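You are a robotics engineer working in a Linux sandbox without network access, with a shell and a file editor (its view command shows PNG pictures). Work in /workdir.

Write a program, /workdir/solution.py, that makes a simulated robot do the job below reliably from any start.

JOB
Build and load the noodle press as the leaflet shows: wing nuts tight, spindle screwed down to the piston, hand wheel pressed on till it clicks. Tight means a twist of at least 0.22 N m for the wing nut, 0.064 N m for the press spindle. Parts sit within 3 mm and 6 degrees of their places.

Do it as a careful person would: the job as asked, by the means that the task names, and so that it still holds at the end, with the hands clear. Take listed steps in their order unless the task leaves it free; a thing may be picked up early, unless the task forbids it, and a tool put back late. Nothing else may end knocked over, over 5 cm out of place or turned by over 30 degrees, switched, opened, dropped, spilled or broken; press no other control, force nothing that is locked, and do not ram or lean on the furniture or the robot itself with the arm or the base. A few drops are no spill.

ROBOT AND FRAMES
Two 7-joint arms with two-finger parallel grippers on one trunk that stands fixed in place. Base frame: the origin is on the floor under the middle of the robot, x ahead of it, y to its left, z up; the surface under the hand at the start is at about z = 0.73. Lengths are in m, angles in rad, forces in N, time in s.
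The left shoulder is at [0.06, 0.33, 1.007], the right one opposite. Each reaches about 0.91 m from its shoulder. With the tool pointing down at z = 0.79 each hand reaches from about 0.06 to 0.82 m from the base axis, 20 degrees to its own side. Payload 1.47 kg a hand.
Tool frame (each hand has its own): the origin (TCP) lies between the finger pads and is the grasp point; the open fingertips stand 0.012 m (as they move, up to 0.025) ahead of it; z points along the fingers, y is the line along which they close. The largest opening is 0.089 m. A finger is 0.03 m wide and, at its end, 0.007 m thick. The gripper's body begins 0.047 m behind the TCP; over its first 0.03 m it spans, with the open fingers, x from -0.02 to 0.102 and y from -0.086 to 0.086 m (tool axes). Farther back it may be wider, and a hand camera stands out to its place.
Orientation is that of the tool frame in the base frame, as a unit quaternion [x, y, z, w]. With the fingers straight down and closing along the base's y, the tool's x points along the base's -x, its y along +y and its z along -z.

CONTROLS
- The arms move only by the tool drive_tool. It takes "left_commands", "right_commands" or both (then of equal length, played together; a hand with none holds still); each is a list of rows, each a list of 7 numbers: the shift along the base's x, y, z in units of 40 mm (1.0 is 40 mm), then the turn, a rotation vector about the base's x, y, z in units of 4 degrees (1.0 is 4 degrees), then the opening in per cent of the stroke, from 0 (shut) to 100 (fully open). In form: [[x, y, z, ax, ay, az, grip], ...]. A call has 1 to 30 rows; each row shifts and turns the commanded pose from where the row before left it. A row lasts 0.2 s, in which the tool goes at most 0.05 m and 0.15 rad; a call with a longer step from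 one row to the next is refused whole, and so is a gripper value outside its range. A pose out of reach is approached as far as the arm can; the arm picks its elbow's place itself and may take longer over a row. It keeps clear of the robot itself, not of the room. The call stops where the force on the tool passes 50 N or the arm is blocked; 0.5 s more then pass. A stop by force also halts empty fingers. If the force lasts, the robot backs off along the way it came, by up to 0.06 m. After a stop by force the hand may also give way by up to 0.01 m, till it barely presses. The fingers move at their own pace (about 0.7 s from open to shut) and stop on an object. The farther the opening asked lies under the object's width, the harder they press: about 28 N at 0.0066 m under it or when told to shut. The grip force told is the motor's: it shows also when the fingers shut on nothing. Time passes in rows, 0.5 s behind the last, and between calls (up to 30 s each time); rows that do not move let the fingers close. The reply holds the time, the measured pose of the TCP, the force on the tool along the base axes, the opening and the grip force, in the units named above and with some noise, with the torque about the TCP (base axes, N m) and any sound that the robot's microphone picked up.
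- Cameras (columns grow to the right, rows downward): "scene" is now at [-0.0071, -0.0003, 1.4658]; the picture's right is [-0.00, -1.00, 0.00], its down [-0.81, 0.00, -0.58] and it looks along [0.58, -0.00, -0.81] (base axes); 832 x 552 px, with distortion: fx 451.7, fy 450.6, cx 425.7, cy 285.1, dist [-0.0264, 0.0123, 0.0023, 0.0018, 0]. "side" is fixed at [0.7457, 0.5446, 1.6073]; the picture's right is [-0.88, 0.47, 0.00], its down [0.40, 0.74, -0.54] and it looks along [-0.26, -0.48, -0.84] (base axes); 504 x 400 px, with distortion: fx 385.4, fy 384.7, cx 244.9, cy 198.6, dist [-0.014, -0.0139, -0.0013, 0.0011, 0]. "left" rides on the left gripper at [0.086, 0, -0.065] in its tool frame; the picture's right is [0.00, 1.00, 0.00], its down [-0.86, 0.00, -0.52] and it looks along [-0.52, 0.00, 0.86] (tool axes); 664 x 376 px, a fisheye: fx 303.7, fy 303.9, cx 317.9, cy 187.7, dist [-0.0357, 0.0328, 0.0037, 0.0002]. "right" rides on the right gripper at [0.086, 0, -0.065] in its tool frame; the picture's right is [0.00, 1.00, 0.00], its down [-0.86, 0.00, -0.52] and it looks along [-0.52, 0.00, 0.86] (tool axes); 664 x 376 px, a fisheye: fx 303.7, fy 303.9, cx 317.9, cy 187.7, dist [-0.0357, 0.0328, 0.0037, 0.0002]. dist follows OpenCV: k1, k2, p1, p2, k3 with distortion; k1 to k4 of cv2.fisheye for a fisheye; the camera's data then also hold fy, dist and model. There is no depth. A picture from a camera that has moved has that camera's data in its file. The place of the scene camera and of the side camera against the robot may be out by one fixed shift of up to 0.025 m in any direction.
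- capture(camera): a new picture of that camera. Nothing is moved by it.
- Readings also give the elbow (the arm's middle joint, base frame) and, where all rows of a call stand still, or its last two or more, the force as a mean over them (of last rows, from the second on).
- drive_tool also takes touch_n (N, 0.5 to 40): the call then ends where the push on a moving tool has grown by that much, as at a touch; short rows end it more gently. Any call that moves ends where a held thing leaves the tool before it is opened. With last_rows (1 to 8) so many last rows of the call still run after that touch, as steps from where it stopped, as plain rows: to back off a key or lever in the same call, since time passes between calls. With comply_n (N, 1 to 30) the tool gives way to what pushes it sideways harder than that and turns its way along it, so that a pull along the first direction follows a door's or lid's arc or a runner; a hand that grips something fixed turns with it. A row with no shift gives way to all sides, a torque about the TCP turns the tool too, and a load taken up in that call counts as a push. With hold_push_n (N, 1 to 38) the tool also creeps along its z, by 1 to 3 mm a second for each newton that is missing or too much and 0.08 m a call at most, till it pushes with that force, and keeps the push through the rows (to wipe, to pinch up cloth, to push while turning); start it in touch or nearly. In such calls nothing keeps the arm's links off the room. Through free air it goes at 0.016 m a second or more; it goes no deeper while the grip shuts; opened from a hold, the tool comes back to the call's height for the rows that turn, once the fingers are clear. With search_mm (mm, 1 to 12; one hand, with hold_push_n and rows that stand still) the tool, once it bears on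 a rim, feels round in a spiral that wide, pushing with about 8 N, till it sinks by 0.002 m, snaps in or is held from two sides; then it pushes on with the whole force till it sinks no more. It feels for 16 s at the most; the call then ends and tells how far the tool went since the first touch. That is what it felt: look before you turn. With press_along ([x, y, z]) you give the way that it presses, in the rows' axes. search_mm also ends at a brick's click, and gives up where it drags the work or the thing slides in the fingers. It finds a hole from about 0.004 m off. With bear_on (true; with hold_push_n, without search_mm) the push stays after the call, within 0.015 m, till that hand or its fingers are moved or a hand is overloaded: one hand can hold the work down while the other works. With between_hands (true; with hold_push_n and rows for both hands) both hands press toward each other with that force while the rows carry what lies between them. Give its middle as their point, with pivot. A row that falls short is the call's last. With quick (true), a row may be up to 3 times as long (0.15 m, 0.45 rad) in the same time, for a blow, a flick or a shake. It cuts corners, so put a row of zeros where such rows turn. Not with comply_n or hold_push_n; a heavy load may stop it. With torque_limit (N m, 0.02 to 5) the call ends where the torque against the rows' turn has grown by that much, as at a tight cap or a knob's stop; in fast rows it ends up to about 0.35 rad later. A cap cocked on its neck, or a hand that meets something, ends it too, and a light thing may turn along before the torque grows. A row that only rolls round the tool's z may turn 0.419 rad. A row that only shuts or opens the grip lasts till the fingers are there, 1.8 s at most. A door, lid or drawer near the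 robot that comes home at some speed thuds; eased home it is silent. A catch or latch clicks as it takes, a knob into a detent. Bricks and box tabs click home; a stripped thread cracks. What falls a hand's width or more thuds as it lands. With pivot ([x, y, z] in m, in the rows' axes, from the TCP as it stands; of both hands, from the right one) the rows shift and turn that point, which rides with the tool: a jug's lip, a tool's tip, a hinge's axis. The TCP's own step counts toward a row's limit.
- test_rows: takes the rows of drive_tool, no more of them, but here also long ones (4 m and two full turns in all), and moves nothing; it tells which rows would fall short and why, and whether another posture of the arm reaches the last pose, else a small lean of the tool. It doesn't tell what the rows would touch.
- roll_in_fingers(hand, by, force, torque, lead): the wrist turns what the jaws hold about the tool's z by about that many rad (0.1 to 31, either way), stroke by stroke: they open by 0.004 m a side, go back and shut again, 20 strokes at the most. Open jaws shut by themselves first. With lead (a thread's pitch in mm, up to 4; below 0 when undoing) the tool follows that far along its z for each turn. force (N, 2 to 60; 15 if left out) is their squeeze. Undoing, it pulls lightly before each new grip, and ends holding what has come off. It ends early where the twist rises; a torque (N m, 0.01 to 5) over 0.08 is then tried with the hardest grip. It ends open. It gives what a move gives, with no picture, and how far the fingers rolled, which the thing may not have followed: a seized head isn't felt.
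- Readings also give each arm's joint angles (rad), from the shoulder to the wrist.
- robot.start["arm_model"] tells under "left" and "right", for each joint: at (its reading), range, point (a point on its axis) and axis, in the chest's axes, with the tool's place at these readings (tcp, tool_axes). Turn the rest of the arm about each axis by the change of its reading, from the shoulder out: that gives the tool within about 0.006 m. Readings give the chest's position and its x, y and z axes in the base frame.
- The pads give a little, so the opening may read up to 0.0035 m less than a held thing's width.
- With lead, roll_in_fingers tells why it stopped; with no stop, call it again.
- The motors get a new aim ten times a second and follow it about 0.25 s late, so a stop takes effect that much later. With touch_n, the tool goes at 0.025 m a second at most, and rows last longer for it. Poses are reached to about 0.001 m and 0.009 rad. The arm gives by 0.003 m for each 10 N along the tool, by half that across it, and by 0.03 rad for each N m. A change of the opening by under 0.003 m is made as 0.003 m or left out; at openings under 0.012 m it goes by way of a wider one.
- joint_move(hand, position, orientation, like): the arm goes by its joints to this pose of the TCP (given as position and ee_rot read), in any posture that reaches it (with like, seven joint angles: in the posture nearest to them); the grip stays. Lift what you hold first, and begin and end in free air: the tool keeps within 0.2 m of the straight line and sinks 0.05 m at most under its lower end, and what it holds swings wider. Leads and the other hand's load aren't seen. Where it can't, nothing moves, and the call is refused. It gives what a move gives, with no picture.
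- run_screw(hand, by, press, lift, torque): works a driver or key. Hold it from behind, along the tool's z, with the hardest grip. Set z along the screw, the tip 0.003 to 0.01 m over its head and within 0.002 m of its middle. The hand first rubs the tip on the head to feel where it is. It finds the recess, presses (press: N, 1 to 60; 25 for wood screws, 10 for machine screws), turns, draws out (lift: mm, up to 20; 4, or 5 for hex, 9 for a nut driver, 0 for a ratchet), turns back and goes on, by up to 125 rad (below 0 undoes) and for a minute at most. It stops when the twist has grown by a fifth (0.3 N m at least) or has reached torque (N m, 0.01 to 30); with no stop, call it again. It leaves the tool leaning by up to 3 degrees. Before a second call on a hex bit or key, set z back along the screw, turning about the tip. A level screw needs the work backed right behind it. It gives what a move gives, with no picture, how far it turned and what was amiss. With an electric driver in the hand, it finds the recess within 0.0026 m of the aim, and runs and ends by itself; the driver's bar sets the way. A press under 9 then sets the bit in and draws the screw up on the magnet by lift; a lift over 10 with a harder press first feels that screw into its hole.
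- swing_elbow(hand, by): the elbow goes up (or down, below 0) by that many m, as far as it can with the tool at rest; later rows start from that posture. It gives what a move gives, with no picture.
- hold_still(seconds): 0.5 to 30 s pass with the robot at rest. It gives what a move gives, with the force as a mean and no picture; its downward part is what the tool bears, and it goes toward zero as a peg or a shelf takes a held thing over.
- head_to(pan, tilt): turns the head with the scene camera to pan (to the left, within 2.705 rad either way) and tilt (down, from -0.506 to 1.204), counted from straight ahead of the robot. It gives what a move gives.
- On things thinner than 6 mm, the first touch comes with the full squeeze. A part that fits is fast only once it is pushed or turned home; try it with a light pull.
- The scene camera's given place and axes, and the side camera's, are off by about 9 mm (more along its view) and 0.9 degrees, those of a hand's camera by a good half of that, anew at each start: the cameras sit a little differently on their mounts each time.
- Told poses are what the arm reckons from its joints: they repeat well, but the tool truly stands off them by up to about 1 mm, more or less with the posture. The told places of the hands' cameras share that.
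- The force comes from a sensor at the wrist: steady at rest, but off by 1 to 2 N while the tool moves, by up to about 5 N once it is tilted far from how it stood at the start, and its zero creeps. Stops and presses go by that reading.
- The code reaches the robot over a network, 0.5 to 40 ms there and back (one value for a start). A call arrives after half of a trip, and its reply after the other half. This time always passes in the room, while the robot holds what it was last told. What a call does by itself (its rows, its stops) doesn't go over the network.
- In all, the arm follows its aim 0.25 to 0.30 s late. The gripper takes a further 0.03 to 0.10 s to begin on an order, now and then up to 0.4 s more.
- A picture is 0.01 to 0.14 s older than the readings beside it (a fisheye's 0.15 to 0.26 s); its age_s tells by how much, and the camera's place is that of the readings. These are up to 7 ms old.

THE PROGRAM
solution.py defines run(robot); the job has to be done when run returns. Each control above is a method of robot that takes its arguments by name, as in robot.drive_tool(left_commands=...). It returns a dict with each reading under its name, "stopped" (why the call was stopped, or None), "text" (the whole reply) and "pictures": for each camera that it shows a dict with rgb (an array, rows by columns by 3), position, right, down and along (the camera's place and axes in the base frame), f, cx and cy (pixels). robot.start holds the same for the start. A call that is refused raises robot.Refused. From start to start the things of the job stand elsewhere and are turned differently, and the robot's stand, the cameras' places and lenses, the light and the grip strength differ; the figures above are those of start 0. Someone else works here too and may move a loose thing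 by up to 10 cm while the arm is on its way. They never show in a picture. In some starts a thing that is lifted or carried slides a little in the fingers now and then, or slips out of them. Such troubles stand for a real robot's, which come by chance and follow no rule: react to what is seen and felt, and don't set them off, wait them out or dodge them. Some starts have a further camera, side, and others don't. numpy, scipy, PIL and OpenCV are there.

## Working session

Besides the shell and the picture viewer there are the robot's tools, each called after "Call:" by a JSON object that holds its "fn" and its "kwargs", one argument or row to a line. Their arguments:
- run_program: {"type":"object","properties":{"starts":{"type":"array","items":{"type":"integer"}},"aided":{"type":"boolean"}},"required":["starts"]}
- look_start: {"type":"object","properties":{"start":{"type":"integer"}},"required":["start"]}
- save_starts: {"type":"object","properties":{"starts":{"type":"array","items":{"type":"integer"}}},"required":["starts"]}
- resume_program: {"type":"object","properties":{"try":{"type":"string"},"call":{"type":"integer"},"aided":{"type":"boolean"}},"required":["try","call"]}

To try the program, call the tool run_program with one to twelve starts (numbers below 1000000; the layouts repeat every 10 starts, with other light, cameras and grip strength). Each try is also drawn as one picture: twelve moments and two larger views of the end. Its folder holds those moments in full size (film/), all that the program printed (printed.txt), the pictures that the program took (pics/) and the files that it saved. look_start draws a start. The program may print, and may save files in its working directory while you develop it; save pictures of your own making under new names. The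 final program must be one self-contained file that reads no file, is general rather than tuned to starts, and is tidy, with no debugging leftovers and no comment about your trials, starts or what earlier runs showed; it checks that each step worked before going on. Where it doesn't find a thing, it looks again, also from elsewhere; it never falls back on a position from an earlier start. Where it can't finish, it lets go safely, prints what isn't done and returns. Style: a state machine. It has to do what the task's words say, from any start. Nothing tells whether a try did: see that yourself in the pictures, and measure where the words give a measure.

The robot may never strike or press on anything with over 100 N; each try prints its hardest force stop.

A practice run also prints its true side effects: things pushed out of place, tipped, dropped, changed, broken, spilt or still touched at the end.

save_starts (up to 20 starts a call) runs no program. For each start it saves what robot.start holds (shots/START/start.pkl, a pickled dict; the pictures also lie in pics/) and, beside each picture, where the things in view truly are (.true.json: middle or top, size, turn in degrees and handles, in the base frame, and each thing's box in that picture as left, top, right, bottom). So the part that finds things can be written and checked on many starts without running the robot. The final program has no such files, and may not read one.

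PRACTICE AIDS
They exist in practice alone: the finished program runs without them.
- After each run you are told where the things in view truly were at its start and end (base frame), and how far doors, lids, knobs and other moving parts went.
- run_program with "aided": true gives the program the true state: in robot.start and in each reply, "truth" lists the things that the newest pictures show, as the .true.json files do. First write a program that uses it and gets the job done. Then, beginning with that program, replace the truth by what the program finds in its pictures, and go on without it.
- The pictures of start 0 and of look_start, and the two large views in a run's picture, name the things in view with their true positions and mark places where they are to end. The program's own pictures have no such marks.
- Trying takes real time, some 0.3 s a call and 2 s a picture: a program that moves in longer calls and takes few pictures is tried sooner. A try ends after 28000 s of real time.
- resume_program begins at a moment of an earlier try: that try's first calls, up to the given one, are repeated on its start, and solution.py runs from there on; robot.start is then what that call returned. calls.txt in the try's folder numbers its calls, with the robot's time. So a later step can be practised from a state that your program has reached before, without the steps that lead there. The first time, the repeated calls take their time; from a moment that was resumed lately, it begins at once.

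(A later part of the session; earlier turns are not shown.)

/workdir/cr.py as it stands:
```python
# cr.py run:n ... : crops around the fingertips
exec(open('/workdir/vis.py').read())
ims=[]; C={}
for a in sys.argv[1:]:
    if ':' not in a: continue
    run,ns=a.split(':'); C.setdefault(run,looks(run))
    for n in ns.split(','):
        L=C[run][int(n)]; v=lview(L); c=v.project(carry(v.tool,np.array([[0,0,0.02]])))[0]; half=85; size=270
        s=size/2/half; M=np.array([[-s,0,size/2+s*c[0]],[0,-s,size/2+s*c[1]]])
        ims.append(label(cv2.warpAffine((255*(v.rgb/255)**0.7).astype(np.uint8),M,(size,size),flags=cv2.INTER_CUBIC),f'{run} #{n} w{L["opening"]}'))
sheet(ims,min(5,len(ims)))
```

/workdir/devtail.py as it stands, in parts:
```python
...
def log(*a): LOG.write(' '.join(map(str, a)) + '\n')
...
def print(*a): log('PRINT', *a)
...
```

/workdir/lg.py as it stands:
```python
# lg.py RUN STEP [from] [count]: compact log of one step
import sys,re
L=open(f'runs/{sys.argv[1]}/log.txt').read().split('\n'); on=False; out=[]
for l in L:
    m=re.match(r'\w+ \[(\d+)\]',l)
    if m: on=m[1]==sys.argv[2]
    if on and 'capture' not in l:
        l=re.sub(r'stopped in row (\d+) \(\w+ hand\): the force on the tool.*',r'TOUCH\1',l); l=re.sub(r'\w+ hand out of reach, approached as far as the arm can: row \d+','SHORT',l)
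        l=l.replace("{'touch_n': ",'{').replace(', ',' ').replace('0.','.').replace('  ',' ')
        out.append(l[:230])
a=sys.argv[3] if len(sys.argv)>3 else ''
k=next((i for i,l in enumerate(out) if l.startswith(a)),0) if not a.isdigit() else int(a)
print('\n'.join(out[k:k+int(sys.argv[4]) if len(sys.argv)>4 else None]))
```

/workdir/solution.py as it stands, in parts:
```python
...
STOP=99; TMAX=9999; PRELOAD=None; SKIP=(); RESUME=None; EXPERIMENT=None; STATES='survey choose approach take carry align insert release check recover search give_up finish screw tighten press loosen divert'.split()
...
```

```bash
cd /workdir && export OMP_NUM_THREADS=1 OPENBLAS_NUM_THREADS=1; python3 cr.py 016_start0:211,216,221,228,230 016_start8:174,178 016_start6:$(grep -a -A14 "^take \[8\]" runs/016_start6/log.txt | grep -a -o "#[0-9]* capture" | head -2 | tr -d '#a-z ' | paste -sd,); for s in 1 2 3 4 5 6 7 8 9; do echo "--- $s"; python3 lg.py 016_start$s 8 0 24 | grep -E "PLAN|TOUCH|truth|TROUBLE| 2[0-9]\.[0-9] q" | cut -c1-150|head -7; done
```

```text
--- 1
 PLAN seal F right cost 1.8 (1.0 .4 .5) w .0112 lean -0/-0 tip [ . 14. 2.] drop .014 | sw0 r-81 s.596 | sw0 r13 s.532 cpu .3
  truth-belief [-.  1.4 . ]
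 #196 t411 r n15 {2.0} [.7277 -.2551 .7793] F [.2 -.7 .3] T [.08 .06 .0] w .0333 .4 q [ 19 55 -20 19 72] TOUCH15
 #198 t414 r n3 [.7275 -.255 .7798] F [.31 -.51 -.01] T [.05 .02 .0] w .0112 28.7 q [ 19 55 -20 19 72] 
  truth-belief [-.6 1.  . ]
 #200 t416 r n8 [.7275 -.2551 .8149] F [.13 -.43 -.46] T [.09 .01 -.01] w .0108 27.3 q [ 19 52 -21 18 72] 
 #201 t423 r n30 [.5486 -.0322 .8892] F [.42 -.44 -.58] T [.07 .05 .0] w .0108 27.7 q [ 30 24  2 -1 -13] 
--- 2
 PLAN seal F right cost 1.8 (1.0 .3 .5) w .0112 lean -0/-0 tip [ . 14. 2.] drop .014 | sw0 r82 s.576 | sw0 r18 s.502 cpu .2
  truth-belief [.1 1.1 . ]
 #217 t433 r n14 {2.0} [.7067 -.2461 .7821] F [.2 -.2 .8] T [.02 .03 .0] w .0335 .4 q [-13 52 30 -27 -69] TOUCH11
 #219 t436 r n3 [.7066 -.2459 .7826] F [-.13 .19 1.44] T [.0 .03 .02] w .0 22.0 q [-13 52 30 -27 -68] 
 TROUBLE the fingers did not shut on the part
--- 3
 PLAN seal F right cost 2.2 (1.0 .6 .6) w .0112 lean -0/-0 tip [ . 14. 2.] drop .014 | sw0 r83 s.576 | sw0 r6 s.518 cpu .2
  truth-belief [-.3 .1 . ]
 #230 t493 r n15 {2.0} [.7041 -.2206 .7796] F [.7 .2 .5] T [-.01 .09 .0] w .0236 .2 q [ -1 49 14 -13 -76] TOUCH14
 #232 t496 r n3 [.7041 -.2206 .7795] F [.55 .14 .32] T [-.03 .08 .0] w .0112 28.4 q [ -1 49 14 -13 -76] 
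  truth-belief [-.5 -.1 1. ]
 #234 t498 r n8 [.7039 -.2209 .8145] F [.61 .23 .33] T [-.03 .12 .0] w .0112 27.7 q [ -1 46 15 -12 -76] 
 #235 t503 r n20 [.4293 .0904 .8886] F [.61 .21 .34] T [-.04 .12 .0] w .0104 28.4 q [31 23 20 -9 0] 
--- 4
 PLAN seal F right cost 1.8 (1.0 .3 .5) w .0112 lean -0/-0 tip [ . 14. 2.] drop .014 | sw0 r83 s.577 | sw0 r-2 s.392 cpu .2
  truth-belief [-.1 -.2 . ]
 #256 t529 r n14 {2.0} [.7075 -.2451 .7815] F [-.2 -.4 .9] T [.05 -.01 -.01] w .0328 .0 q [-14 53 32 -30 -67] TOUCH11
 #258 t532 r n3 [.7072 -.2448 .7824] F [.31 -.39 1.31] T [.02 .04 -.01] w .0 21.8 q [-14 53 32 -29 -67] 
 TROUBLE the fingers did not shut on the part
--- 5
 PLAN seal S right cost 2.0 (.9 .5 .6) w .04 lean -0/22 tip [ . . -6.] drop .014 | sw22 r-44 s.606 | sw22 r-6 s.369 cpu .3
  truth-belief [-.  .9 . ]
  truth-belief [ 1.2 -.2 . ]
  truth-belief [ .8 .4 -.2]
--- 6
 PLAN seal F right cost 2.1 (1.0 .6 .5) w .0112 lean -0/-0 tip [ . 14. 2.] drop .014 | sw0 r71 s.589 | sw0 r14 s.541 cpu .3
  truth-belief [-1.5 1.4 . ]
 #193 t416 r n14 {2.0} [.7196 -.2409 .7805] F [-.6 .1 1.1] T [.0 -.04 -.01] w .0237 .1 q [ -4 52 18 -17 -62] TOUCH13
 #195 t418 r n3 [.7197 -.241 .7805] F [-.3 .16 .68] T [-.02 -.03 -.01] w .0111 27.9 q [ -4 52 18 -17 -62] 
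  truth-belief [-.7 .4 1. ]
 #197 t421 r n8 [.7194 -.2412 .8161] F [-.05 .12 .49] T [-.01 .03 -.01] w .0111 28.2 q [ -5 50 19 -16 -63] 
 #198 t424 r n21 [.5714 -.0457 .9606] F [-.6 .5 .8] T [-.05 -.07 -.01] w .0 22.8 q [ 12 24 21 -9 -14] stopped in row 14 (right hand): the held thing l
--- 7
 PLAN seal F right cost 2.1 (1.0 .6 .5) w .0112 lean -0/-0 tip [ . 14. 2.] drop .014 | sw0 r74 s.591 | sw0 r72 s.546 cpu .3
  truth-belief [-.5 -.1 . ]
 #207 t438 r n14 {2.0} [.7124 -.1901 .779] F [.1 -.1 .8] T [.02 .02 .0] w .0228 .1 q [ -7 56 31 -29 -60] TOUCH14
 #209 t441 r n3 [.7124 -.1902 .779] F [.09 -.1 .31] T [.01 .02 .0] w .0112 27.6 q [ -7 56 31 -29 -60] 
  truth-belief [ .2 -.1 1. ]
 #211 t443 r n8 [.7129 -.19 .814] F [.25 .0 .19] T [.02 .06 -.01] w .0112 28.0 q [ -8 53 32 -28 -61] 
 #212 t448 r n21 [.5596 .0161 .8885] F [.37 -.16 .01] T [.04 .02 -.01] w .0112 28.3 q [ 3 38 42 -26 -59] 
--- 8
 PLAN seal F right cost 1.8 (1.0 .3 .5) w .0112 lean -0/-0 tip [ . 14. 2.] drop .014 | sw0 r-89 s.600 | sw0 r19 s.444 cpu .2
  truth-belief [. . .]
 #180 t377 r n14 {2.0} [.7352 -.345 .7823] F [-.3 .2 .9] T [-.04 -.05 .0] w .0332 .0 q [ 6 54 -12 11 83] TOUCH11
 #182 t380 r n3 [.7351 -.3451 .7827] F [-.39 -.01 .93] T [-.02 -.07 .0] w .0 21.7 q [ 6 54 -12 11 83] 
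 TROUBLE the fingers did not shut on the part
--- 9
 PLAN seal F right cost 2.1 (1.0 .6 .5) w .0112 lean -0/-0 tip [ . 14. 2.] drop .014 | sw0 r88 s.589 | sw0 r13 s.532 cpu .3
  truth-belief [ .1 -.6 . ]
 #183 t390 r n15 {2.0} [.7182 -.2327 .7788] F [-.5 .0 .6] T [.0 -.05 .01] w .0232 .0 q [-15 58 37 -35 -71] TOUCH14
 #185 t392 r n3 [.7183 -.2326 .7788] F [-.36 .09 .24] T [-.02 -.03 .0] w .0112 28.4 q [-15 58 37 -35 -71] 
  truth-belief [.3 .3 1. ]
 #187 t395 r n8 [.7181 -.2329 .8145] F [-.31 .33 -.12] T [-.07 -.05 -.01] w .0112 28.3 q [-15 55 38 -34 -72] 
 #188 t400 r n21 [.5491 -.0306 .8877] F [-.05 .23 -.07] T [-.04 -.03 .0] w .0109 27.7 q [ -1 29 39 -21  0] 
```

View /workdir/tmp/a.png

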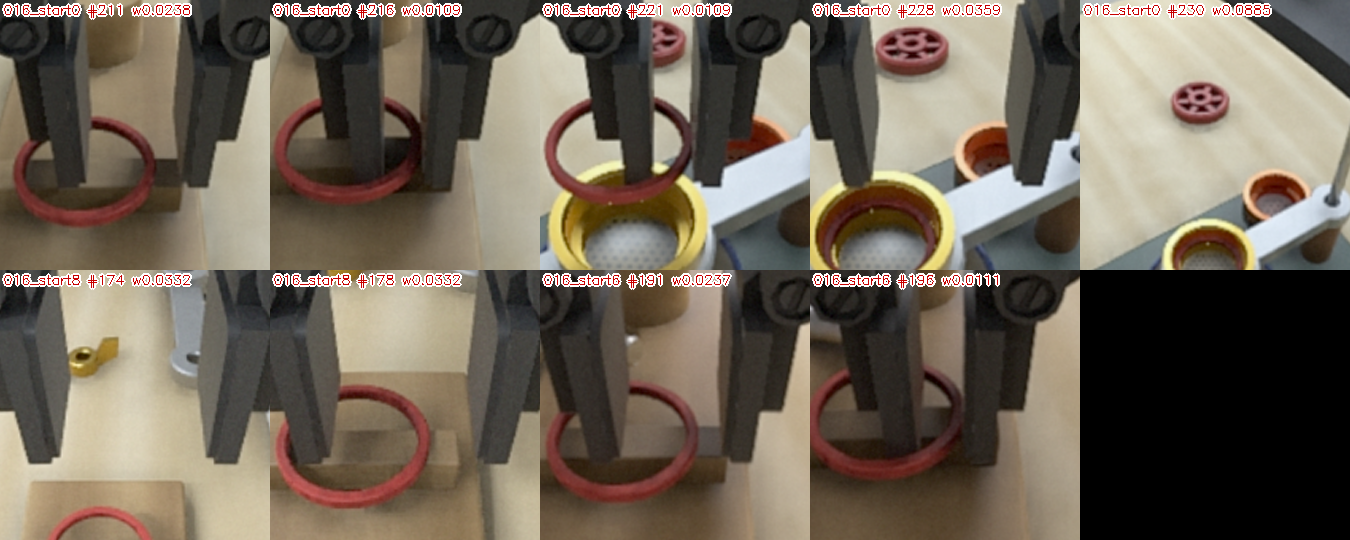

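```bash
cd /workdir && python3 lg.py 016_start9 15 0 400 | sed -E "s/ q \[(-?[0-9]+ +){4}/ q[/; s/\{'hold_push_n': 3 'torque_limit': ([.0-9]+)\}/HP\1/; s/stopped in row ([0-9]+) \((left|right) hand\): /STOP\1 /" | cut -c1-150 | awk 'NR<20 || /screw|tighten|HP|check|fit|TROUBLE|release|height/' | head -70
```

```text
choose [15] wing nut #349
 PLAN wing nut F right cost 1.4 (1.2 .0 .2) w .018 lean -0/-0 tip [. . 2.] drop .0 | sw0 r-26 s.496 | sw0 r7 s.606 cpu .5
approach [15] wing nut #349
 #350 t728 l n30 [.2998 .4995 1.1003] F [-.09 -.12 .14] T [.04 .0 .03] w .0304 .1 q[0] 
 #351 t733 r n21 [.6286 -.269 .8275] F [-.3 .32 -.49] T [-.08 -.05 .01] w .0412 .1 q [ -8 30 16 -10 33] 
  fit wing nut .60 d [-.08 -.58 . ] rot [.  .  .15] at [.6288 -.2697 .73]
take [15] wing nut #352
 #353 t735 r n5 [.6286 -.2696 .8019] F [-.67 .28 -.31] T [-.05 -.13 .01] w .0412 .0 q [ -7 32 15 -11 33] 
 #354 t737 r n11 {3.5} [.6288 -.2702 .7575] F [-.5 .4 .0] T [-.06 -.07 .01] w .0412 .1 q [ -8 37 15 -14 34] 
 #355 t739 r n4 [.6288 -.2701 .7576] F [-.46 .52 -.03] T [-.09 -.1 .01] w .0412 .1 q [ -8 37 15 -14 34] 
  fit wing nut .48 d [-.63 -.16 . ] rot [ .  .  -.18] at [.6282 -.2699 .73]
 #357 t740 r n3 [.6288 -.2701 .7575] F [-.5 .58 -.04] T [-.05 -.07 .01] w .018 28.2 q [ -8 37 15 -14 34] 
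  inhand wing nut .0015 .55 d [-.21 .35 1.44] rot [ .  -1.48 -. ]
carry [15] wing nut #358
 #359 t743 r n8 [.629 -.2698 .7927] F [-.53 .38 -.6] T [-.07 -.09 .0] w .018 28.0 q [ -8 33 16 -12 34] 
 #360 t749 r n30 [.6104 .02 .9777] F [-.4 .7 -.9] T [-.1 -.05 .01] w .018 27.6 q [ 9 46 44 -30 -99] 
 #361 t752 r n9 [.607 .0704 .9809] F [-.39 .41 -.52] T [-.04 -.08 .0] w .018 28.3 q [ 21  55  44 -35 -126] 
 #363 t754 r n8 [.5809 .0762 .9663] F [-.46 .59 -.7] T [-.05 -.01 .0] w .018 28.1 q [ 15  49  47 -34 -121] 
align [15] wing nut #364
  fit base .65 d [1.37 .49 . ] rot [.  .  .19] at [.5683 -.0198 .73]
  height wing nut -2.6 drop .0 off [.69 .04] calls 2 offset [.67 7.4 .26]
screw [15] wing nut #366
 #367 t764 r n15 HP.16 [.581 .0749 .922] F [-2.59 -2.32 2.21] T [-.08 -.06 .04] w .018 27.7 q [ 38 41  0 -1 136] 
 #371 t773 r n12 HP.16 [.5811 .0745 .9193] F [-2.33 -2.13 3.35] T [-.08 -.01 .03] w .018 27.8 q [ 40 41 -3  2 134] 
 #375 t786 r n30 HP.16 [.581 .0745 .918] F [-.6 -2.5 2.9] T [-.04 -.05 .04] w .018 27.9 q [ 41 42 -6  4 133] 
 #376 t787 r n3 HP.16 [.581 .0745 .918] F [-.65 -2.49 2.98] T [-.05 -.06 .03] w .018 27.7 q [ 41 42 -6  4 133] 
 #380 t800 r n30 HP.16 [.581 .0746 .9154] F [-.5 -1.7 2.6] T [-.05 -.03 .04] w .018 28.2 q [ 43 42 -8  5 133] 
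 #381 t802 r n3 HP.16 [.581 .0746 .9154] F [-.62 -1.9 3.18] T [-.06 .0 .03] w .018 27.8 q [ 43 42 -8  5 133] 
 #385 t816 r n30 HP.16 [.5809 .0748 .9132] F [-1.1 -2.1 2.7] T [-.06 -.06 .11] w .018 27.4 q [ 43 42 -9  6 132] 
 #386 t817 r n3 HP.16 [.5809 .0748 .9132] F [-1.3 -2.43 3.26] T [-.05 -.05 .09] w .018 28.0 q [ 43 42 -9  6 132] 
 #390 t830 r n30 HP.16 [.581 .0747 .9134] F [-1.5 -1.9 2.7] T [-.06 -.01 .03] w .018 28.0 q [ 44 42 -10  7 132] 
 #391 t831 r n3 HP.16 [.581 .0747 .9134] F [-1.36 -1.77 2.94] T [-.06 .0 .03] w .018 28.1 q [ 44 42 -10  7 132] 
 #395 t844 r n30 HP.16 [.5808 .0744 .9134] F [-1.1 -1.8 3.9] T [-.1 -.02 .04] w .018 27.9 q [ 44 42 -11  7 132] 
 #396 t845 r n3 HP.16 [.5808 .0744 .9134] F [-.3 -1.31 2.81] T [-.09 -.03 .03] w .018 27.9 q [ 45 42 -11  7 132] 
 #400 t857 r n30 HP.16 [.5811 .0748 .9135] F [-.8 -1.5 3.8] T [-.14 -.01 .04] w .018 27.7 q [ 45 42 -11  8 132] 
 #401 t858 r n3 HP.16 [.5811 .0749 .9134] F [-.64 -1.29 2.89] T [-.17 -.04 .03] w .018 28.2 q [ 45 42 -11  8 132] 
 #405 t871 r n30 HP.16 [.5811 .0748 .9135] F [-.6 -1.5 4.1] T [-.18 -.03 .03] w .0177 27.0 q [ 45 42 -12  8 131] 
 #406 t872 r n3 HP.16 [.5811 .0749 .9135] F [-.25 -1.52 3.01] T [-.17 -.07 -.03] w .0177 27.7 q [ 45 42 -12  8 131] 
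 #410 t885 r n30 HP.16 [.581 .0749 .9132] F [-.2 -1.0 2.6] T [-.12 .08 -.01] w .0167 27.5 q [ 45 42 -12  8 132] 
 #411 t886 r n3 HP.16 [.581 .075 .9132] F [-1.29 -1.85 3.43] T [-.15 -.02 .01] w .0167 28.0 q [ 45 42 -12  8 132] 
 #415 t899 r n30 HP.16 [.5807 .0746 .9134] F [-.6 -1.8 3.0] T [-.12 -.08 .04] w .0167 27.7 q [ 45 42 -12  8 131] 
 #416 t900 r n3 HP.16 [.5807 .0746 .9134] F [-.38 -1.65 2.98] T [-.16 -.06 .03] w .0167 27.5 q [ 45 42 -12  8 131] 
 #420 t913 r n30 HP.16 [.5814 .0748 .9134] F [.6 1.1 1.4] T [-.15 -.07 -.13] w .0167 27.4 q[84] STOP23 the torque grew by the amount asked; t
  height wing nut screw -12.1 drop .0 off [-.24 -.25] calls 54 offset [ .37 -2.1  .37]
tighten [15] wing nut #420
  height wing nut tighten -12.2 drop .0 off [-.43 -.04] calls 24 offset [ .48 -2.21 .56]
release [15] wing nut #444
check [15] wing nut #446
  fit wing nut .31 d [-.27 1.  . ] rot [ .  .  12.74] at [.5803 .0762 .8858]
  fit wing nut .30 d [-.29 1.35 . ] rot [ .  .  11.98] at [.5803 .0766 .8858]
  fit wing nut .32 d [.07 .28 . ] rot [ .  .  12.35] at [.5807 .0755 .8858]
  fit wing nut .31 d [.03 .35 . ] rot [ .  .  11.91] at [.5806 .0756 .8858]
 TROUBLE the part is not seen where it was left
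  fit wing nut .45 d [-.46 -.18 . ] rot [ .  .  23.84] at [.5801 .075 .8858]
  fit wing nut .47 d [-.37 -.44 .49] rot [-1.05 -.01 23.86] at [.5802 .0748 .8863]
```

```bash
cd /workdir && grep -a -c heard runs/016_start*/log.txt | tr '\n' ' '; for s in 2 3 7 9; do grep -a "heard" runs/016_start$s/log.txt | sed -E 's/^ *(#[0-9]+).*heard/\1 /' | tr '\n' ';'; echo; done; cat > tq.py <<'E'
# tq.py RUN from to : compact twist log
import sys,re
a,b=int(sys.argv[2]),int(sys.argv[3]); out=[]
for l in open(f'runs/{sys.argv[1]}/log.txt'):
    m=re.match(r"  #(\d+) t(\d+) .*? n(\d+) (\{.*\})? \[(.*?)\] F \[(.*?)\] T \[(.*?)\] w (\S+) (\S+) q \[(.*?)\](.*)",l)
    if m and a<=int(m[1])<=b:
        z=float(m[5].split(',')[2]); F=[float(x) for x in m[6].split(',')]; T=float(m[7].split(',')[2]); q=m[10].split()[-1]
        out.append(f"{m[1]}{'H' if m[4] and 'hold' in m[4] else ''} z{z*1e3-900:.1f} F{F[2]:.0f} T{T*100:.0f} w{float(m[8])*1e3:.1f} q{q}{' STOP' if 'stopped' in m[11] else ''}{' '+m[11].split('heard')[1] if 'heard' in m[11] else ''}")
print(' | '.join(out))
E
python3 tq.py 016_start9 365 446; python3 cr.py 016_start9:358,364,447,449
```

```text
runs/016_start0/log.txt:0 runs/016_start1/log.txt:0 runs/016_start2/log.txt:0 runs/016_start3/log.txt:2 runs/016_start4/log.txt:1 runs/016_start5/log.txt:0 runs/016_start6/log.txt:1 runs/016_start7/log.txt:0 runs/016_start8/log.txt:0 runs/016_start9/log.txt:2 
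#531 : thud;#640 : thud;

#955 : thud;#956 : thud;
365 z40.6 F-1 T1 w18.0 q-112 | 366 z22.9 F-0 T1 w18.0 q-111 | 367H z22.0 F2 T4 w18.0 q136 | 368 z22.0 F-0 T1 w56.1 q136 | 369 z20.1 F-0 T1 w56.1 q-35 | 370 z20.0 F-0 T1 w18.0 q-35 | 371H z19.3 F3 T3 w18.0 q134 | 372 z19.3 F-0 T0 w56.1 q134 | 373 z18.6 F0 T0 w56.1 q-36 | 374 z18.6 F-0 T0 w18.0 q-36 | 375H z18.0 F3 T4 w18.0 q133 | 376H z18.0 F3 T3 w18.0 q133 | 377 z18.0 F0 T0 w56.1 q133 | 378 z16.0 F0 T0 w56.1 q-36 | 379 z16.1 F-0 T1 w18.0 q-36 | 380H z15.4 F3 T4 w18.0 q133 | 381H z15.4 F3 T3 w18.0 q133 | 382 z15.4 F-0 T1 w55.5 q133 | 383 z13.6 F-0 T0 w55.5 q-37 | 384 z13.6 F-0 T0 w18.0 q-37 | 385H z13.2 F3 T11 w18.0 q132 | 386H z13.2 F3 T9 w18.0 q132 | 387 z13.2 F0 T0 w55.5 q132 | 388 z11.0 F-0 T0 w55.5 q-37 | 389 z13.9 F2 T0 w18.0 q-37 | 390H z13.4 F3 T3 w18.0 q132 | 391H z13.4 F3 T3 w18.0 q132 | 392 z12.4 F0 T0 w55.5 q132 | 393 z12.1 F-0 T0 w55.5 q-38 | 394 z14.3 F2 T0 w18.0 q-38 | 395H z13.4 F4 T4 w18.0 q132 | 396H z13.4 F3 T3 w18.0 q132 | 397 z12.4 F0 T0 w55.5 q132 | 398 z11.3 F-0 T1 w55.5 q-38 | 399 z14.3 F2 T0 w18.0 q-38 | 400H z13.5 F4 T4 w18.0 q132 | 401H z13.4 F3 T3 w18.0 q132 | 402 z12.5 F0 T0 w55.5 q131 | 403 z12.2 F-0 T0 w55.5 q-38 | 404 z14.3 F2 T1 w18.0 q-38 | 405H z13.5 F4 T3 w17.7 q131 | 406H z13.5 F3 T-3 w17.7 q131 | 407 z13.6 F0 T0 w55.5 q131 | 408 z12.1 F-0 T0 w55.5 q-38 | 409 z14.2 F2 T-2 w17.7 q-38 | 410H z13.2 F3 T-1 w16.7 q132 | 411H z13.2 F3 T1 w16.7 q132 | 412 z13.2 F0 T0 w56.1 q132 | 413 z11.6 F0 T0 w56.1 q-38 | 414 z14.1 F2 T0 w16.7 q-38 | 415H z13.4 F3 T4 w16.7 q131 | 416H z13.4 F3 T3 w16.7 q131 | 417 z13.4 F0 T0 w56.1 q131 | 418 z12.5 F0 T0 w56.1 q-38 | 419 z13.9 F2 T1 w16.7 q-38 | 420H z13.4 F1 T-13 w16.7 q84 STOP | 421 z13.4 F0 T0 w56.1 q84 | 422 z13.4 F0 T1 w56.1 q84 | 423 z13.4 F0 T1 w56.1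 q84 | 424 z13.4 F0 T2 w16.7 q84 | 425 z13.4 F0 T9 w16.7 q85 | 426 z13.4 F0 T9 w16.7 q87 | 427 z13.4 F0 T11 w16.7 q88 | 428 z13.4 F0 T19 w16.7 q90 | 429 z13.4 F0 T18 w16.7 q91 | 430 z13.4 F0 T15 w16.7 q92 | 431 z13.4 F0 T15 w16.7 q94 | 432 z13.4 F1 T16 w16.7 q95 | 433 z13.4 F0 T21 w16.7 q96 | 434 z13.4 F0 T24 w16.7 q98 | 435 z13.4 F0 T19 w16.7 q100 | 436 z13.4 F0 T36 w16.7 q101 | 437 z13.4 F0 T19 w16.7 q101 | 438 z13.4 F0 T17 w16.7 q101 | 439 z13.4 F0 T22 w16.7 q102 | 440 z13.3 F0 T32 w16.7 q103 | 441 z13.3 F0 T28 w16.7 q105 | 442 z13.3 F1 T43 w17.0 q106 | 443 z13.3 F0 T39 w17.0 q106 | 444 z13.3 F0 T30 w16.7 q107 | 445 z13.4 F0 T0 w56.1 q107 | 446 z63.1 F0 T0 w56.1 q107
```

View /workdir/tmp/a.png

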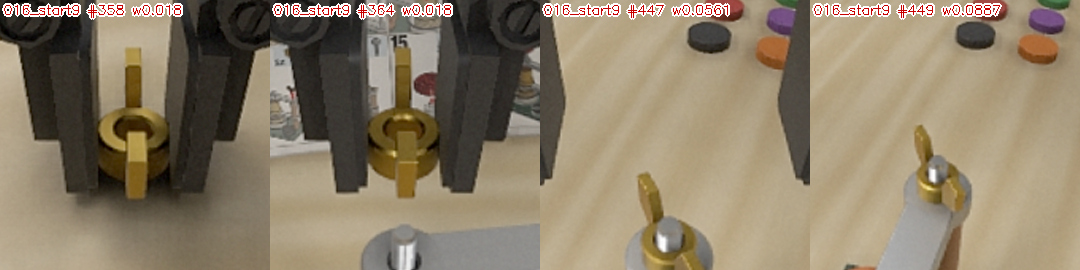

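```bash
cd /workdir && grep -a -E "^(screw|tighten|release|check|insert|take|press|search) \[1[5-8]\]" runs/016_start7/log.txt | awk '{printf "%s%s%s ",$1,$2,$NF}'; echo; grep -a -E "^(screw|tighten|release|check|insert|take|press|search) \[1[7-8]\]" runs/016_start9/log.txt | awk '{printf "%s%s%s ",$1,$2,$NF}'; echo;  grep -a -E "^(screw|tighten|release|check|insert|take|press|search) \[1[7-8]\]" runs/016_start2/log.txt | awk '{printf "%s%s%s ",$1,$2,$NF}'; echo; grep -a -E "^ +#" runs/016_start7/log.txt | grep -a -o -E "^ +#[0-9]+|T \[.*\] w" | paste - - | tail -0; python3 - <<'E'
import re
for s in (7,):
    T=[]
    for l in open(f'runs/016_start{s}/log.txt'):
        m=re.match(r"  #(\d+) .* T \[(.*?)\] w",l)
        if m: T.append((int(m[1]),float(m[2].split(',')[2])))
    print([t for t in T if abs(t[1])>0.3])
E
```

```text
take[15]#367 insert[15]#378 screw[15]#384 tighten[15]#418 screw[15]#452 tighten[15]#456 screw[15]#490 tighten[15]#491 screw[15]#528 tighten[15]#533 screw[15]#567 tighten[15]#572 screw[15]#606 tighten[15]#607 release[15]#639 check[15]#641 search[15]#650 take[16]#666 insert[16]#675 release[16]#677 check[16]#679 take[16]#684 insert[16]#696 screw[16]#698 tighten[16]#728 screw[16]#762 tighten[16]#763 screw[16]#797 tighten[16]#801 screw[16]#835 tighten[16]#839 screw[16]#873 tighten[16]#883 screw[16]#917 tighten[16]#918 screw[16]#952 tighten[16]#956 screw[16]#990 tighten[16]#994 release[16]#1005 check[16]#1007 search[16]#1016 
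take[17]#658 insert[17]#670 release[17]#672 check[17]#674 take[17]#677 screw[17]#684 tighten[17]#709 screw[17]#743 tighten[17]#747 screw[17]#781 tighten[17]#782 release[17]#806 check[17]#808 search[17]#817 take[18]#834 insert[18]#845 press[18]#853 search[18]#861 take[18]#878 press[18]#884 search[18]#892 take[18]#909 press[18]#915 search[18]#923 take[18]#941 press[18]#947 search[18]#956 
take[17]#893 insert[17]#906 release[17]#908 check[17]#910 take[17]#913 screw[17]#919 tighten[17]#943 release[17]#954 check[17]#956 search[17]#965 take[17]#979 screw[17]#985 tighten[17]#986 release[17]#995 check[17]#997 search[17]#1006 
[(616, 0.32), (618, 0.4), (620, 0.45), (623, 0.54), (624, 0.34), (625, 0.36), (626, 0.57), (627, 0.41), (628, 0.5), (629, 0.63), (630, 0.49), (631, 0.75), (632, 0.56), (633, 0.57), (634, 0.68), (635, 0.71), (636, 0.79), (637, 0.95), (638, 0.84), (639, 0.77), (973, 0.33), (975, 0.38), (977, 0.43), (978, 0.45), (979, 0.4), (980, 0.4), (981, 0.4), (982, 0.55), (983, 0.56), (984, 0.48), (985, 0.67), (986, 0.52), (987, 0.74), (988, 0.73), (989, 0.63), (990, 0.6), (993, 0.54), (1001, 0.54), (1002, 0.55), (1003, 0.94), (1004, 0.73), (1005, 0.76)]
```

```bash
cd /workdir && echo "7 nut1"; python3 tq.py 016_start7 382 420; echo; python3 tq.py 016_start7 606 640; echo "9 spindle"; python3 tq.py 016_start9 668 712;  echo ...; python3 tq.py 016_start9 776 807; echo "2 spindle"; python3 tq.py 016_start2 905 955; python3 tq.py 016_start2 983 996
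```

```text
7 nut1
382 z32.9 F1 T2 w18.1 q126 STOP | 383 z39.3 F-0 T2 w18.1 q126 | 384 z22.5 F0 T0 w18.1 q126 STOP | 385H z21.5 F2 T-1 w18.1 q-133 | 386 z21.5 F0 T1 w56.0 q-133 | 387 z19.6 F0 T1 w56.0 q43 | 388 z19.7 F1 T2 w18.1 q43 | 389H z18.9 F3 T4 w18.1 q-133 | 390 z18.9 F0 T1 w56.0 q-133 | 391 z17.3 F0 T2 w56.0 q44 | 392 z17.3 F1 T2 w18.1 q44 | 393H z17.0 F3 T6 w18.1 q-131 | 394H z17.0 F3 T5 w18.1 q-131 | 395 z16.9 F0 T2 w56.0 q-132 | 396 z15.4 F-0 T2 w56.0 q45 | 397 z15.1 F0 T3 w18.1 q45 | 398H z14.7 F4 T5 w18.1 q-131 | 399H z14.7 F3 T5 w18.1 q-131 | 400 z14.7 F0 T2 w55.6 q-131 | 401 z13.1 F0 T2 w55.6 q44 | 402 z13.5 F1 T0 w18.1 q45 | 403H z13.0 F2 T10 w18.1 q-131 | 404H z13.0 F3 T9 w18.1 q-131 | 405 z13.1 F0 T2 w55.6 q-131 | 406 z11.9 F0 T2 w55.6 q45 | 407 z13.4 F3 T0 w18.1 q45 | 408H z13.0 F3 T9 w18.1 q-130 | 409H z13.0 F3 T8 w18.1 q-130 | 410 z13.0 F0 T2 w55.6 q-130 | 411 z11.0 F0 T2 w55.6 q45 | 412 z13.1 F3 T1 w18.1 q46 | 413H z13.1 F3 T10 w17.6 q-130 | 414H z13.1 F3 T9 w17.6 q-130 | 415 z13.1 F1 T3 w55.6 q-131 | 416 z11.9 F0 T3 w55.6 q46 | 417 z13.4 F2 T2 w17.6 q46 | 418H z13.2 F1 T-4 w16.8 q-94 STOP | 419 z13.2 F0 T2 w55.6 q-94 | 420 z13.2 F0 T2 w55.6 q-94

606 z13.3 F1 T9 w16.8 q-66 | 607H z13.2 F0 T2 w16.8 q-87 STOP | 608 z13.2 F0 T2 w56.0 q-87 | 609 z13.2 F0 T3 w56.0 q-87 | 610 z13.2 F0 T3 w56.0 q-87 | 611 z13.3 F1 T4 w16.8 q-87 | 612 z13.3 F1 T18 w16.8 q-88 | 613 z13.3 F1 T21 w16.8 q-89 | 614 z13.3 F0 T15 w16.8 q-91 | 615 z13.3 F0 T11 w16.8 q-92 | 616 z13.3 F0 T32 w16.8 q-94 | 617 z13.3 F0 T28 w16.8 q-95 | 618 z13.3 F0 T40 w16.8 q-97 | 619 z13.3 F1 T27 w16.8 q-98 | 620 z13.3 F0 T45 w16.8 q-100 | 621 z13.3 F0 T23 w17.2 q-101 | 622 z13.3 F1 T28 w17.2 q-102 | 623 z13.3 F0 T54 w17.2 q-104 | 624 z13.3 F0 T34 w17.2 q-105 | 625 z13.3 F0 T36 w17.2 q-107 | 626 z13.3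 F0 T57 w17.2 q-108 | 627 z13.3 F0 T41 w17.2 q-110 | 628 z13.3 F0 T50 w17.2 q-111 | 629 z13.3 F1 T63 w17.2 q-112 | 630 z13.3 F1 T49 w17.6 q-114 | 631 z13.3 F1 T75 w17.6 q-115 | 632 z13.3 F0 T56 w17.6 q-116 | 633 z13.3 F0 T57 w17.6 q-118 | 634 z13.3 F1 T68 w17.6 q-119 | 635 z13.3 F0 T71 w17.6 q-120 | 636 z13.3 F0 T79 w17.6 q-122 | 637 z13.3 F0 T95 w17.6 q-123 | 638 z13.3 F0 T84 w17.6 q-123 | 639 z13.3 F1 T77 w17.6 q-124 | 640 z13.4 F0 T3 w56.4 q-125
9 spindle
669 z95.4 F-2 T-12 w27.3 q-116 | 671 z69.6 F-2 T-12 w27.3 q-122 | 672 z49.0 F-1 T-12 w27.3 q-127 STOP | 673 z48.9 F-1 T-14 w36.9 q-127 | 674 z74.3 F-1 T-14 w36.9 q-122 | 676 z127.4 F-0 T0 w49.6 q4 | 678 z101.6 F-0 T0 w49.6 q4 | 679 z56.5 F-0 T1 w49.6 q4 | 680 z56.7 F-0 T1 w49.6 q4 | 682 z56.5 F-0 T0 w49.6 q5 | 683 z56.6 F-0 T1 w27.9 q5 | 684 z56.6 F-0 T1 w27.9 q5 | 685H z55.7 F3 T2 w27.9 q133 | 686 z53.5 F0 T1 w44.0 q133 | 687 z53.5 F-0 T0 w44.0 q-124 | 688 z53.6 F-0 T0 w27.9 q-124 | 689H z52.1 F3 T1 w27.9 q133 | 690 z50.1 F-0 T0 w44.0 q132 | 691 z49.7 F-0 T0 w44.0 q-125 | 692 z49.8 F-0 T0 w27.6 q-125 | 693H z48.8 F2 T1 w27.6 q43 | 694H z48.3 F3 T2 w27.6 q132 | 695 z46.4 F0 T0 w43.7 q132 | 696 z46.2 F-0 T0 w43.7 q-125 | 697 z46.2 F-0 T0 w27.6 q-125 | 698H z45.2 F2 T1 w27.6 q47 | 699H z44.8 F3 T1 w27.6 q132 | 700 z44.8 F-1 T0 w43.7 q132 | 701 z42.1 F-1 T0 w43.7 q-124 | 702 z42.1 F-1 T0 w27.6 q-124 | 703H z41.1 F4 T1 w27.6 q43 | 704H z40.6 F3 T1 w27.6 q132 | 705 z40.7 F-1 T1 w43.7 q132 | 706 z37.8 F-1 T0 w43.7 q-124 | 707 z38.0 F-0 T0 w27.6 q-124 | 708H z37.3 F2 T1 w27.6 q46 | 709H z37.1 F-1 T-11 w27.6 q81 STOP | 710 z37.1 F-1 T0 w43.1 q81 | 711 z37.1 F-1 T0 w43.1 q81 | 712 z37.1 F-1 T0 w43.1 q81
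...
776 z37.0 F-1 T28 w27.6 q-98 | 777 z37.0 F-1 T29 w27.6 q-96 | 778 z37.0 F-1 T24 w27.6 q-95 | 779 z37.0 F-0 T23 w27.6 q-93 | 780 z37.0 F-1 T19 w27.6 q-92 | 781 z37.1 F-1 T22 w27.3 q-91 | 782H z37.0 F-1 T-9 w27.6 q-88 STOP | 783 z37.0 F-1 T0 w44.3 q-88 | 784 z37.0 F-1 T0 w44.3 q-88 | 785 z37.0 F-1 T1 w44.3 q-88 | 786 z37.0 F-1 T0 w27.6 q-88 | 787 z37.0 F-1 T12 w27.6 q-87 | 788 z37.0 F-1 T11 w27.6 q-85 | 789 z37.0 F-1 T11 w27.6 q-84 | 790 z37.0 F-1 T22 w27.6 q-83 | 791 z37.0 F-1 T37 w27.6 q-82 | 792 z37.0 F-1 T37 w27.6 q-80 | 793 z37.0 F-1 T34 w27.6 q-79 | 794 z37.0 F-1 T33 w27.6 q-77 | 795 z36.9 F-1 T26 w27.6 q-76 | 796 z36.9 F-1 T27 w27.6 q-74 | 797 z36.9 F-1 T24 w27.6 q-73 | 798 z36.9 F-1 T17 w27.6 q-71 | 799 z36.9 F-1 T18 w27.6 q-70 | 800 z36.9 F-1 T21 w27.3 q-69 | 801 z36.9 F-1 T30 w27.3 q-67 | 802 z36.9 F-1 T30 w27.3 q-66 | 803 z36.9 F-1 T32 w27.3 q-64 | 804 z36.8 F-1 T43 w27.6 q-63 | 805 z36.8 F-1 T43 w27.6 q-63 | 806 z36.8 F-1 T38 w27.6 q-63 | 807 z36.7 F-1 T0 w44.3 q-62
2 spindle
905 z92.5 F-0 T-1 w27.9 q-102 | 907 z66.8 F-0 T0 w27.9 q-108 | 908 z48.1 F1 T-1 w27.9 q-112 STOP | 909 z48.2 F1 T4 w37.2 q-112 | 910 z78.9 F1 T-1 w37.2 q-107 | 912 z128.1 F1 T-1 w50.1 q-3 | 914 z102.7 F1 T-1 w50.1 q-3 | 915 z57.2 F1 T-1 w50.1 q-3 | 916 z57.4 F1 T-1 w50.1 q-3 | 918 z57.5 F1 T-2 w27.9 q-3 | 919 z57.3 F1 T-2 w27.9 q-3 | 920H z56.6 F2 T1 w27.9 q133 | 921 z56.6 F1 T1 w43.9 q133 | 922 z54.3 F1 T0 w43.9 q-128 | 923 z54.7 F1 T0 w27.9 q-128 | 924H z53.3 F3 T0 w27.9 q133 | 925 z52.4 F1 T-1 w43.9 q133 | 926 z51.9 F1 T-1 w43.9 q-127 | 927 z51.9 F1 T1 w27.9 q-127 | 928H z50.1 F3 T-2 w27.9 q133 | 929 z48.8 F1 T-1 w43.6 q133 | 930 z49.0 F1 T-1 w43.6 q-127 | 931 z49.2 F1 T1 w27.9 q-127 | 932H z48.0 F2 T0 w27.6 q46 | 933H z47.7 F3 T0 w27.6 q133 | 934 z47.8 F1 T-2 w43.6 q133 | 935 z46.4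 F1 T0 w43.6 q-127 | 936 z46.9 F1 T1 w27.6 q-127 | 937H z45.9 F3 T0 w27.6 q47 | 938H z45.2 F3 T1 w27.6 q133 | 939 z43.3 F1 T-2 w43.6 q133 | 940 z44.0 F1 T-1 w43.6 q-127 | 941 z44.2 F1 T0 w27.6 q-127 | 942H z43.2 F3 T1 w27.6 q46 | 943H z43.0 F1 T-13 w27.6 q81 STOP | 944 z43.0 F1 T0 w43.6 q81 | 945 z43.0 F1 T0 w43.6 q81 | 946 z43.0 F1 T0 w43.6 q81 | 947 z43.0 F1 T0 w27.6 q81 | 948 z43.0 F1 T11 w27.6 q83 | 949 z43.0 F1 T11 w27.6 q84 | 950 z43.0 F1 T11 w27.6 q85 | 951 z43.0 F1 T10 w27.6 q87 | 952 z43.0 F1 T24 w27.6 q88 | 953 z43.0 F1 T23 w27.6 q88 | 954 z43.0 F1 T24 w27.6 q88 | 955 z43.0 F1 T0 w43.6 q89
984 z49.1 F1 T0 w27.9 q3 | 985 z49.1 F-1 T-6 w27.6 q3 | 986H z49.3 F1 T-8 w27.6 q3 STOP | 987 z48.1 F0 T1 w43.6 q3 | 988 z48.1 F1 T0 w43.6 q3 | 989 z48.1 F1 T0 w43.6 q3 | 990 z48.1 F1 T1 w27.6 q3 | 991 z48.1 F1 T10 w27.6 q4 | 992 z48.1 F1 T10 w27.6 q6 | 993 z48.1 F1 T27 w27.6 q7 | 994 z48.1 F1 T26 w27.6 q7 | 995 z48.1 F1 T27 w27.6 q7 | 996 z48.1 F1 T0 w43.6 q8
```

```bash
cd /workdir && python3 lg.py 016_start9 17 check 9 | cut -c1-150;  python3 lg.py 016_start9 17 0 4000 | grep -A14 "#808" | cut -c1-150 | grep -E "fit|TROUB"; python3 lg.py 016_start9 18 0 34 | cut -c1-230; python3 cr.py 016_start9:675,681,809,811,842,844,862,864,866,868
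```

```text
check [17] spindle #674
  fit spindle .53 d [-.22 .87 .14] rot [ 1.08 -.4  .01] at [.5814 -.019 .8801]
choose [17] spindle #675
 PLAN spindle F right cost .7 (.7 .0 .0) w .028 lean -0/-0 tip [ . . 52.] drop .0 | sw1 r-1 s.561 | sw0 r-1 s.566 cpu .0
approach [17] spindle #675
 #676 t1386 r n20 [.5797 -.0222 1.0274] F [-.36 1.63 -.29] T [-.21 -.02 .0] w .0496 .1 q [21 26 13 -5 4] 
  fit spindle .61 d [-1.18 -.35 -1.03] rot [-.34 1.19 .03] at [.5802 -.0194 .879]
take [17] spindle #677
 #678 t1387 r n5 [.5815 -.0209 1.0016] F [-.2 1.5 -.38] T [-.25 -.01 .0] w .0496 .2 q [21 28 13 -5 4] 
  fit spindle .25 d [5.52 6.55 4.67] rot [ 2.73 -4.2  .02] at [.5866 -.0139 .864]
  fit spindle .25 d [ 1.98 -1.46 4.54] rot [-3.56 -1.5 -.06] at [.5831 -.0219 .8639]
  fit spindle .24 d [2.05 3.6 .66] rot [ 2.39 -1.27 -.01] at [.5832 -.0169 .86]
  fit spindle .23 d [2.65 2.35 .68] rot [ 1.37 -1.78 .01] at [.5838 -.0181 .86]
 TROUBLE the part is not seen where it was left
choose [18] wheel #830
 PLAN wheel F right cost .9 (.8 .0 .0) w .058 lean -0/-0 tip [. . 2.] drop .0 | sw0 r97 s.592 | sw0 r-1 s.569 cpu .4
approach [18] wheel #830
 #831 t1659 r n30 [.3265 -.4413 1.0869] F [-.3 1.7 -.8] T [-.25 -.03 .0] w .0887 .0 q [-47 -39 16 10 -30] 
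 #832 t1662 r n11 [.2993 -.4986 1.1002] F [-.26 2.07 -.76] T [-.33 -.02 .0] w .0887 .1 q [-57 -37 14  9 -16] 
 #833 t1668 r n28 [.7225 -.4136 .8241] F [-.2 2.03 -.86] T [-.31 -.03 .01] w .08 .0 q [-25 52 28 -24 -85] 
  fit wheel .53 d [.71 .21 . ] rot [. . .] at [.7233 -.4135 .73]
take [18] wheel #834
 #835 t1670 r n5 [.723 -.4135 .7984] F [-.22 1.93 -.7] T [-.3 -.06 .01] w .08 .1 q [-25 54 28 -25 -85] 
 #836 t1672 r n10 {3.5} [.7234 -.4131 .7532] F [-.1 1.7 -.7] T [-.26 .01 .01] w .08 .1 q [-24 58 26 -26 -84] 
 #837 t1674 r n4 [.7233 -.4132 .7534] F [-.13 1.74 -.82] T [-.25 -.01 .0] w .08 .0 q [-24 58 26 -26 -84] 
  fit wheel .47 d [-.12 1.05 . ] rot [. . .] at [.7231 -.4124 .73]
 #839 t1675 r n3 [.7233 -.4132 .7533] F [-.12 1.74 -.81] T [-.26 .02 .0] w .058 27.2 q [-24 58 26 -26 -84] 
  inhand wheel .0015 .47 d [.25 .38 .61] rot [-.  1.88 -. ]
carry [18] wheel #840
 #841 t1677 r n8 [.723 -.4133 .7884] F [-.3 1.93 -1.11] T [-.27 -.02 .0] w .058 28.0 q [-24 54 27 -25 -85] 
 #842 t1682 r n22 [.5542 -.0352 1.0155] F [-.36 2.21 -1.03] T [-.3 .03 .0] w .058 27.9 q [ 6 23 32 -12  8] 
 #844 t1684 r n8 [.58 -.0198 .9999] F [-.07 1.88 -1.28] T [-.3 -.05 .01] w .058 27.9 q [ 9 30 31 -15  9] 
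align [18] wheel #845
  inhand wheel .0015 .39 d [.02 .3 .04] rot [-.  .16 -. ]
  inhand wheel .008 .39 d [.02 .3 .04] rot [.  .17 . ]
  fit base .66 d [-.25 .03 . ] rot [.  .  .28] at [.5674 -.02 .73]
  fit spindle .57 d [ .06 -.22 . ] rot [. . .] at [.5812 -.0202 .8712]
insert [18] wheel #845
 #846 t1686 r n5 [.5803 -.0201 .9739] F [-.04 2.05 -1.19] T [-.3 -.02 .01] w .058 27.4 q [ 9 30 30 -15 10] 
 #847 t1689 r n14 {3.5} [.581 -.0195 .9682] F [.2 2.5 -.5] T [-.3 -.04 .01] w .058 27.8 q [ 9 30 30 -15 10] TOUCH9
 #848 t1690 r n4 [.5795 -.0209 .9735] F [-.16 1.88 -1.29] T [-.28 -.01 .0] w .058 27.9 q [ 8 30 30 -15 10] 
 #849 t1692 r n14 {3.5} [.5803 -.0204 .9689] F [1.0 3.0 -.5] T [-.28 -.02 .01] w .058 28.2 q [ 8 30 30 -15 10] TOUCH10
 #850 t1694 r n4 [.5802 -.0209 .9734] F [-.27 1.98 -1.29] T [-.29 -.02 .01] w .058 28.0 q [ 8 30 30 -15  9] 
 #851 t1696 r n13 {3.5} [.581 -.0201 .9684] F [.3 3.0 -.6] T [-.28 -.05 .01] w .058 27.5 q [ 8 30 30 -15  9] TOUCH10
 #852 t1698 r n4 [.5805 -.0194 .9737] F [-.15 2.05 -1.37] T [-.33 -.01 .0] w .058 27.9 q [ 9 30 30 -15 10] 
 #853 t1701 r n14 {3.5} [.5811 -.0195 .962] F [1.3 1.9 -1.2] T [-.27 -.03 .01] w .058 27.5 q [ 9 31 30 -16 10] TOUCH14
  height wheel -2.5 drop .0 off [.66 .66] calls 8 offset [1.04 3.54 .37]
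press [18] wheel #853Traceback (most recent call last):
  File "/workdir/cr.py", line 8, in <module>
    L=C[run][int(n)]; v=lview(L); c=v.project(carry(v.tool,np.array([[0,0,0.02]])))[0]; half=85; size=270
      ~~~~~~^^^^^^^^
KeyError: 842
```

View /workdir/tmp/a.png

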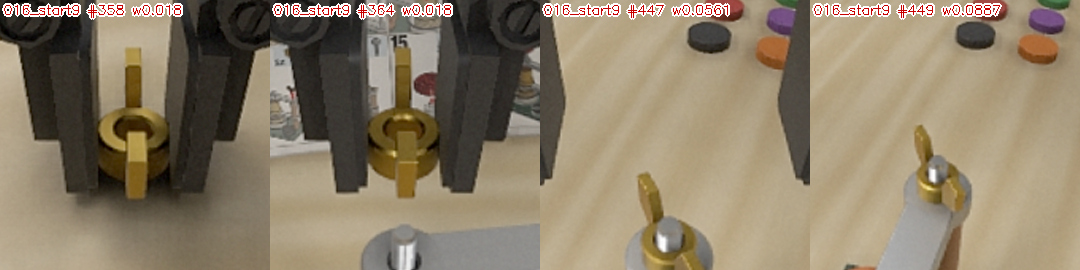

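```bash
cd /workdir && sed -n '/^press \[18\] wheel #853/,+12p' runs/016_start9/log.txt | cut -c1-330; python3 cr.py 016_start9:675,681,809,811,843,845,863,865,867,882
```

```text
press [18] wheel #853
  #854 t1704  r n16 {'touch_n': 8} [0.5815, -0.0191, 0.9605] F [0.0, 1.4, 0.0] T [-0.25, 0.02, 0.01] w 0.058 28.2 q [  9  30  30 -15  10] stopped in row 11 (right hand): the force on the tool changed by as mu
  #855 t1707  r n16 {'touch_n': 14} [0.5818, -0.019, 0.9605] F [-0.6, 1.1, 0.7] T [-0.29, -0.03, 0.01] w 0.058 27.8 q [  9  30  30 -15  10] stopped in row 14 (right hand): the force on the tool changed by as mu
  #856 t1711  r n16 {'touch_n': 20} [0.5819, -0.0188, 0.96] F [-3.2, -1.3, 16.8] T [-0.34, 0.09, 0.0] w 0.058 28.0 q [  9  30  30 -16  10] 
  TROUBLE the arm fell short
PRINT wheel: the arm fell short
recover [18] wheel #856
  #857 t1712  r n3  [0.582, -0.0189, 0.96] F [-3.1, -1.33, 16.78] T [-0.32, 0.08, 0.0] w 0.058 27.9 q [  9  30  30 -16  10] 
  #858 t1714  r n3  [0.5817, -0.0189, 0.9603] F [-0.1, 1.8, -0.81] T [-0.27, -0.02, 0.01] w 0.08 0.0 q [  9  30  30 -15  10] 
  #859 t1716  r n10  [0.5799, -0.0195, 0.996] F [-0.06, 1.99, -0.99] T [-0.3, 0.01, 0.01] w 0.08 0.0 q [ 10  29  30 -14   9] 
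  TROUBLE the arm fell short
PRINT wheel: the arm fell short
recover [18] wheel #859
```

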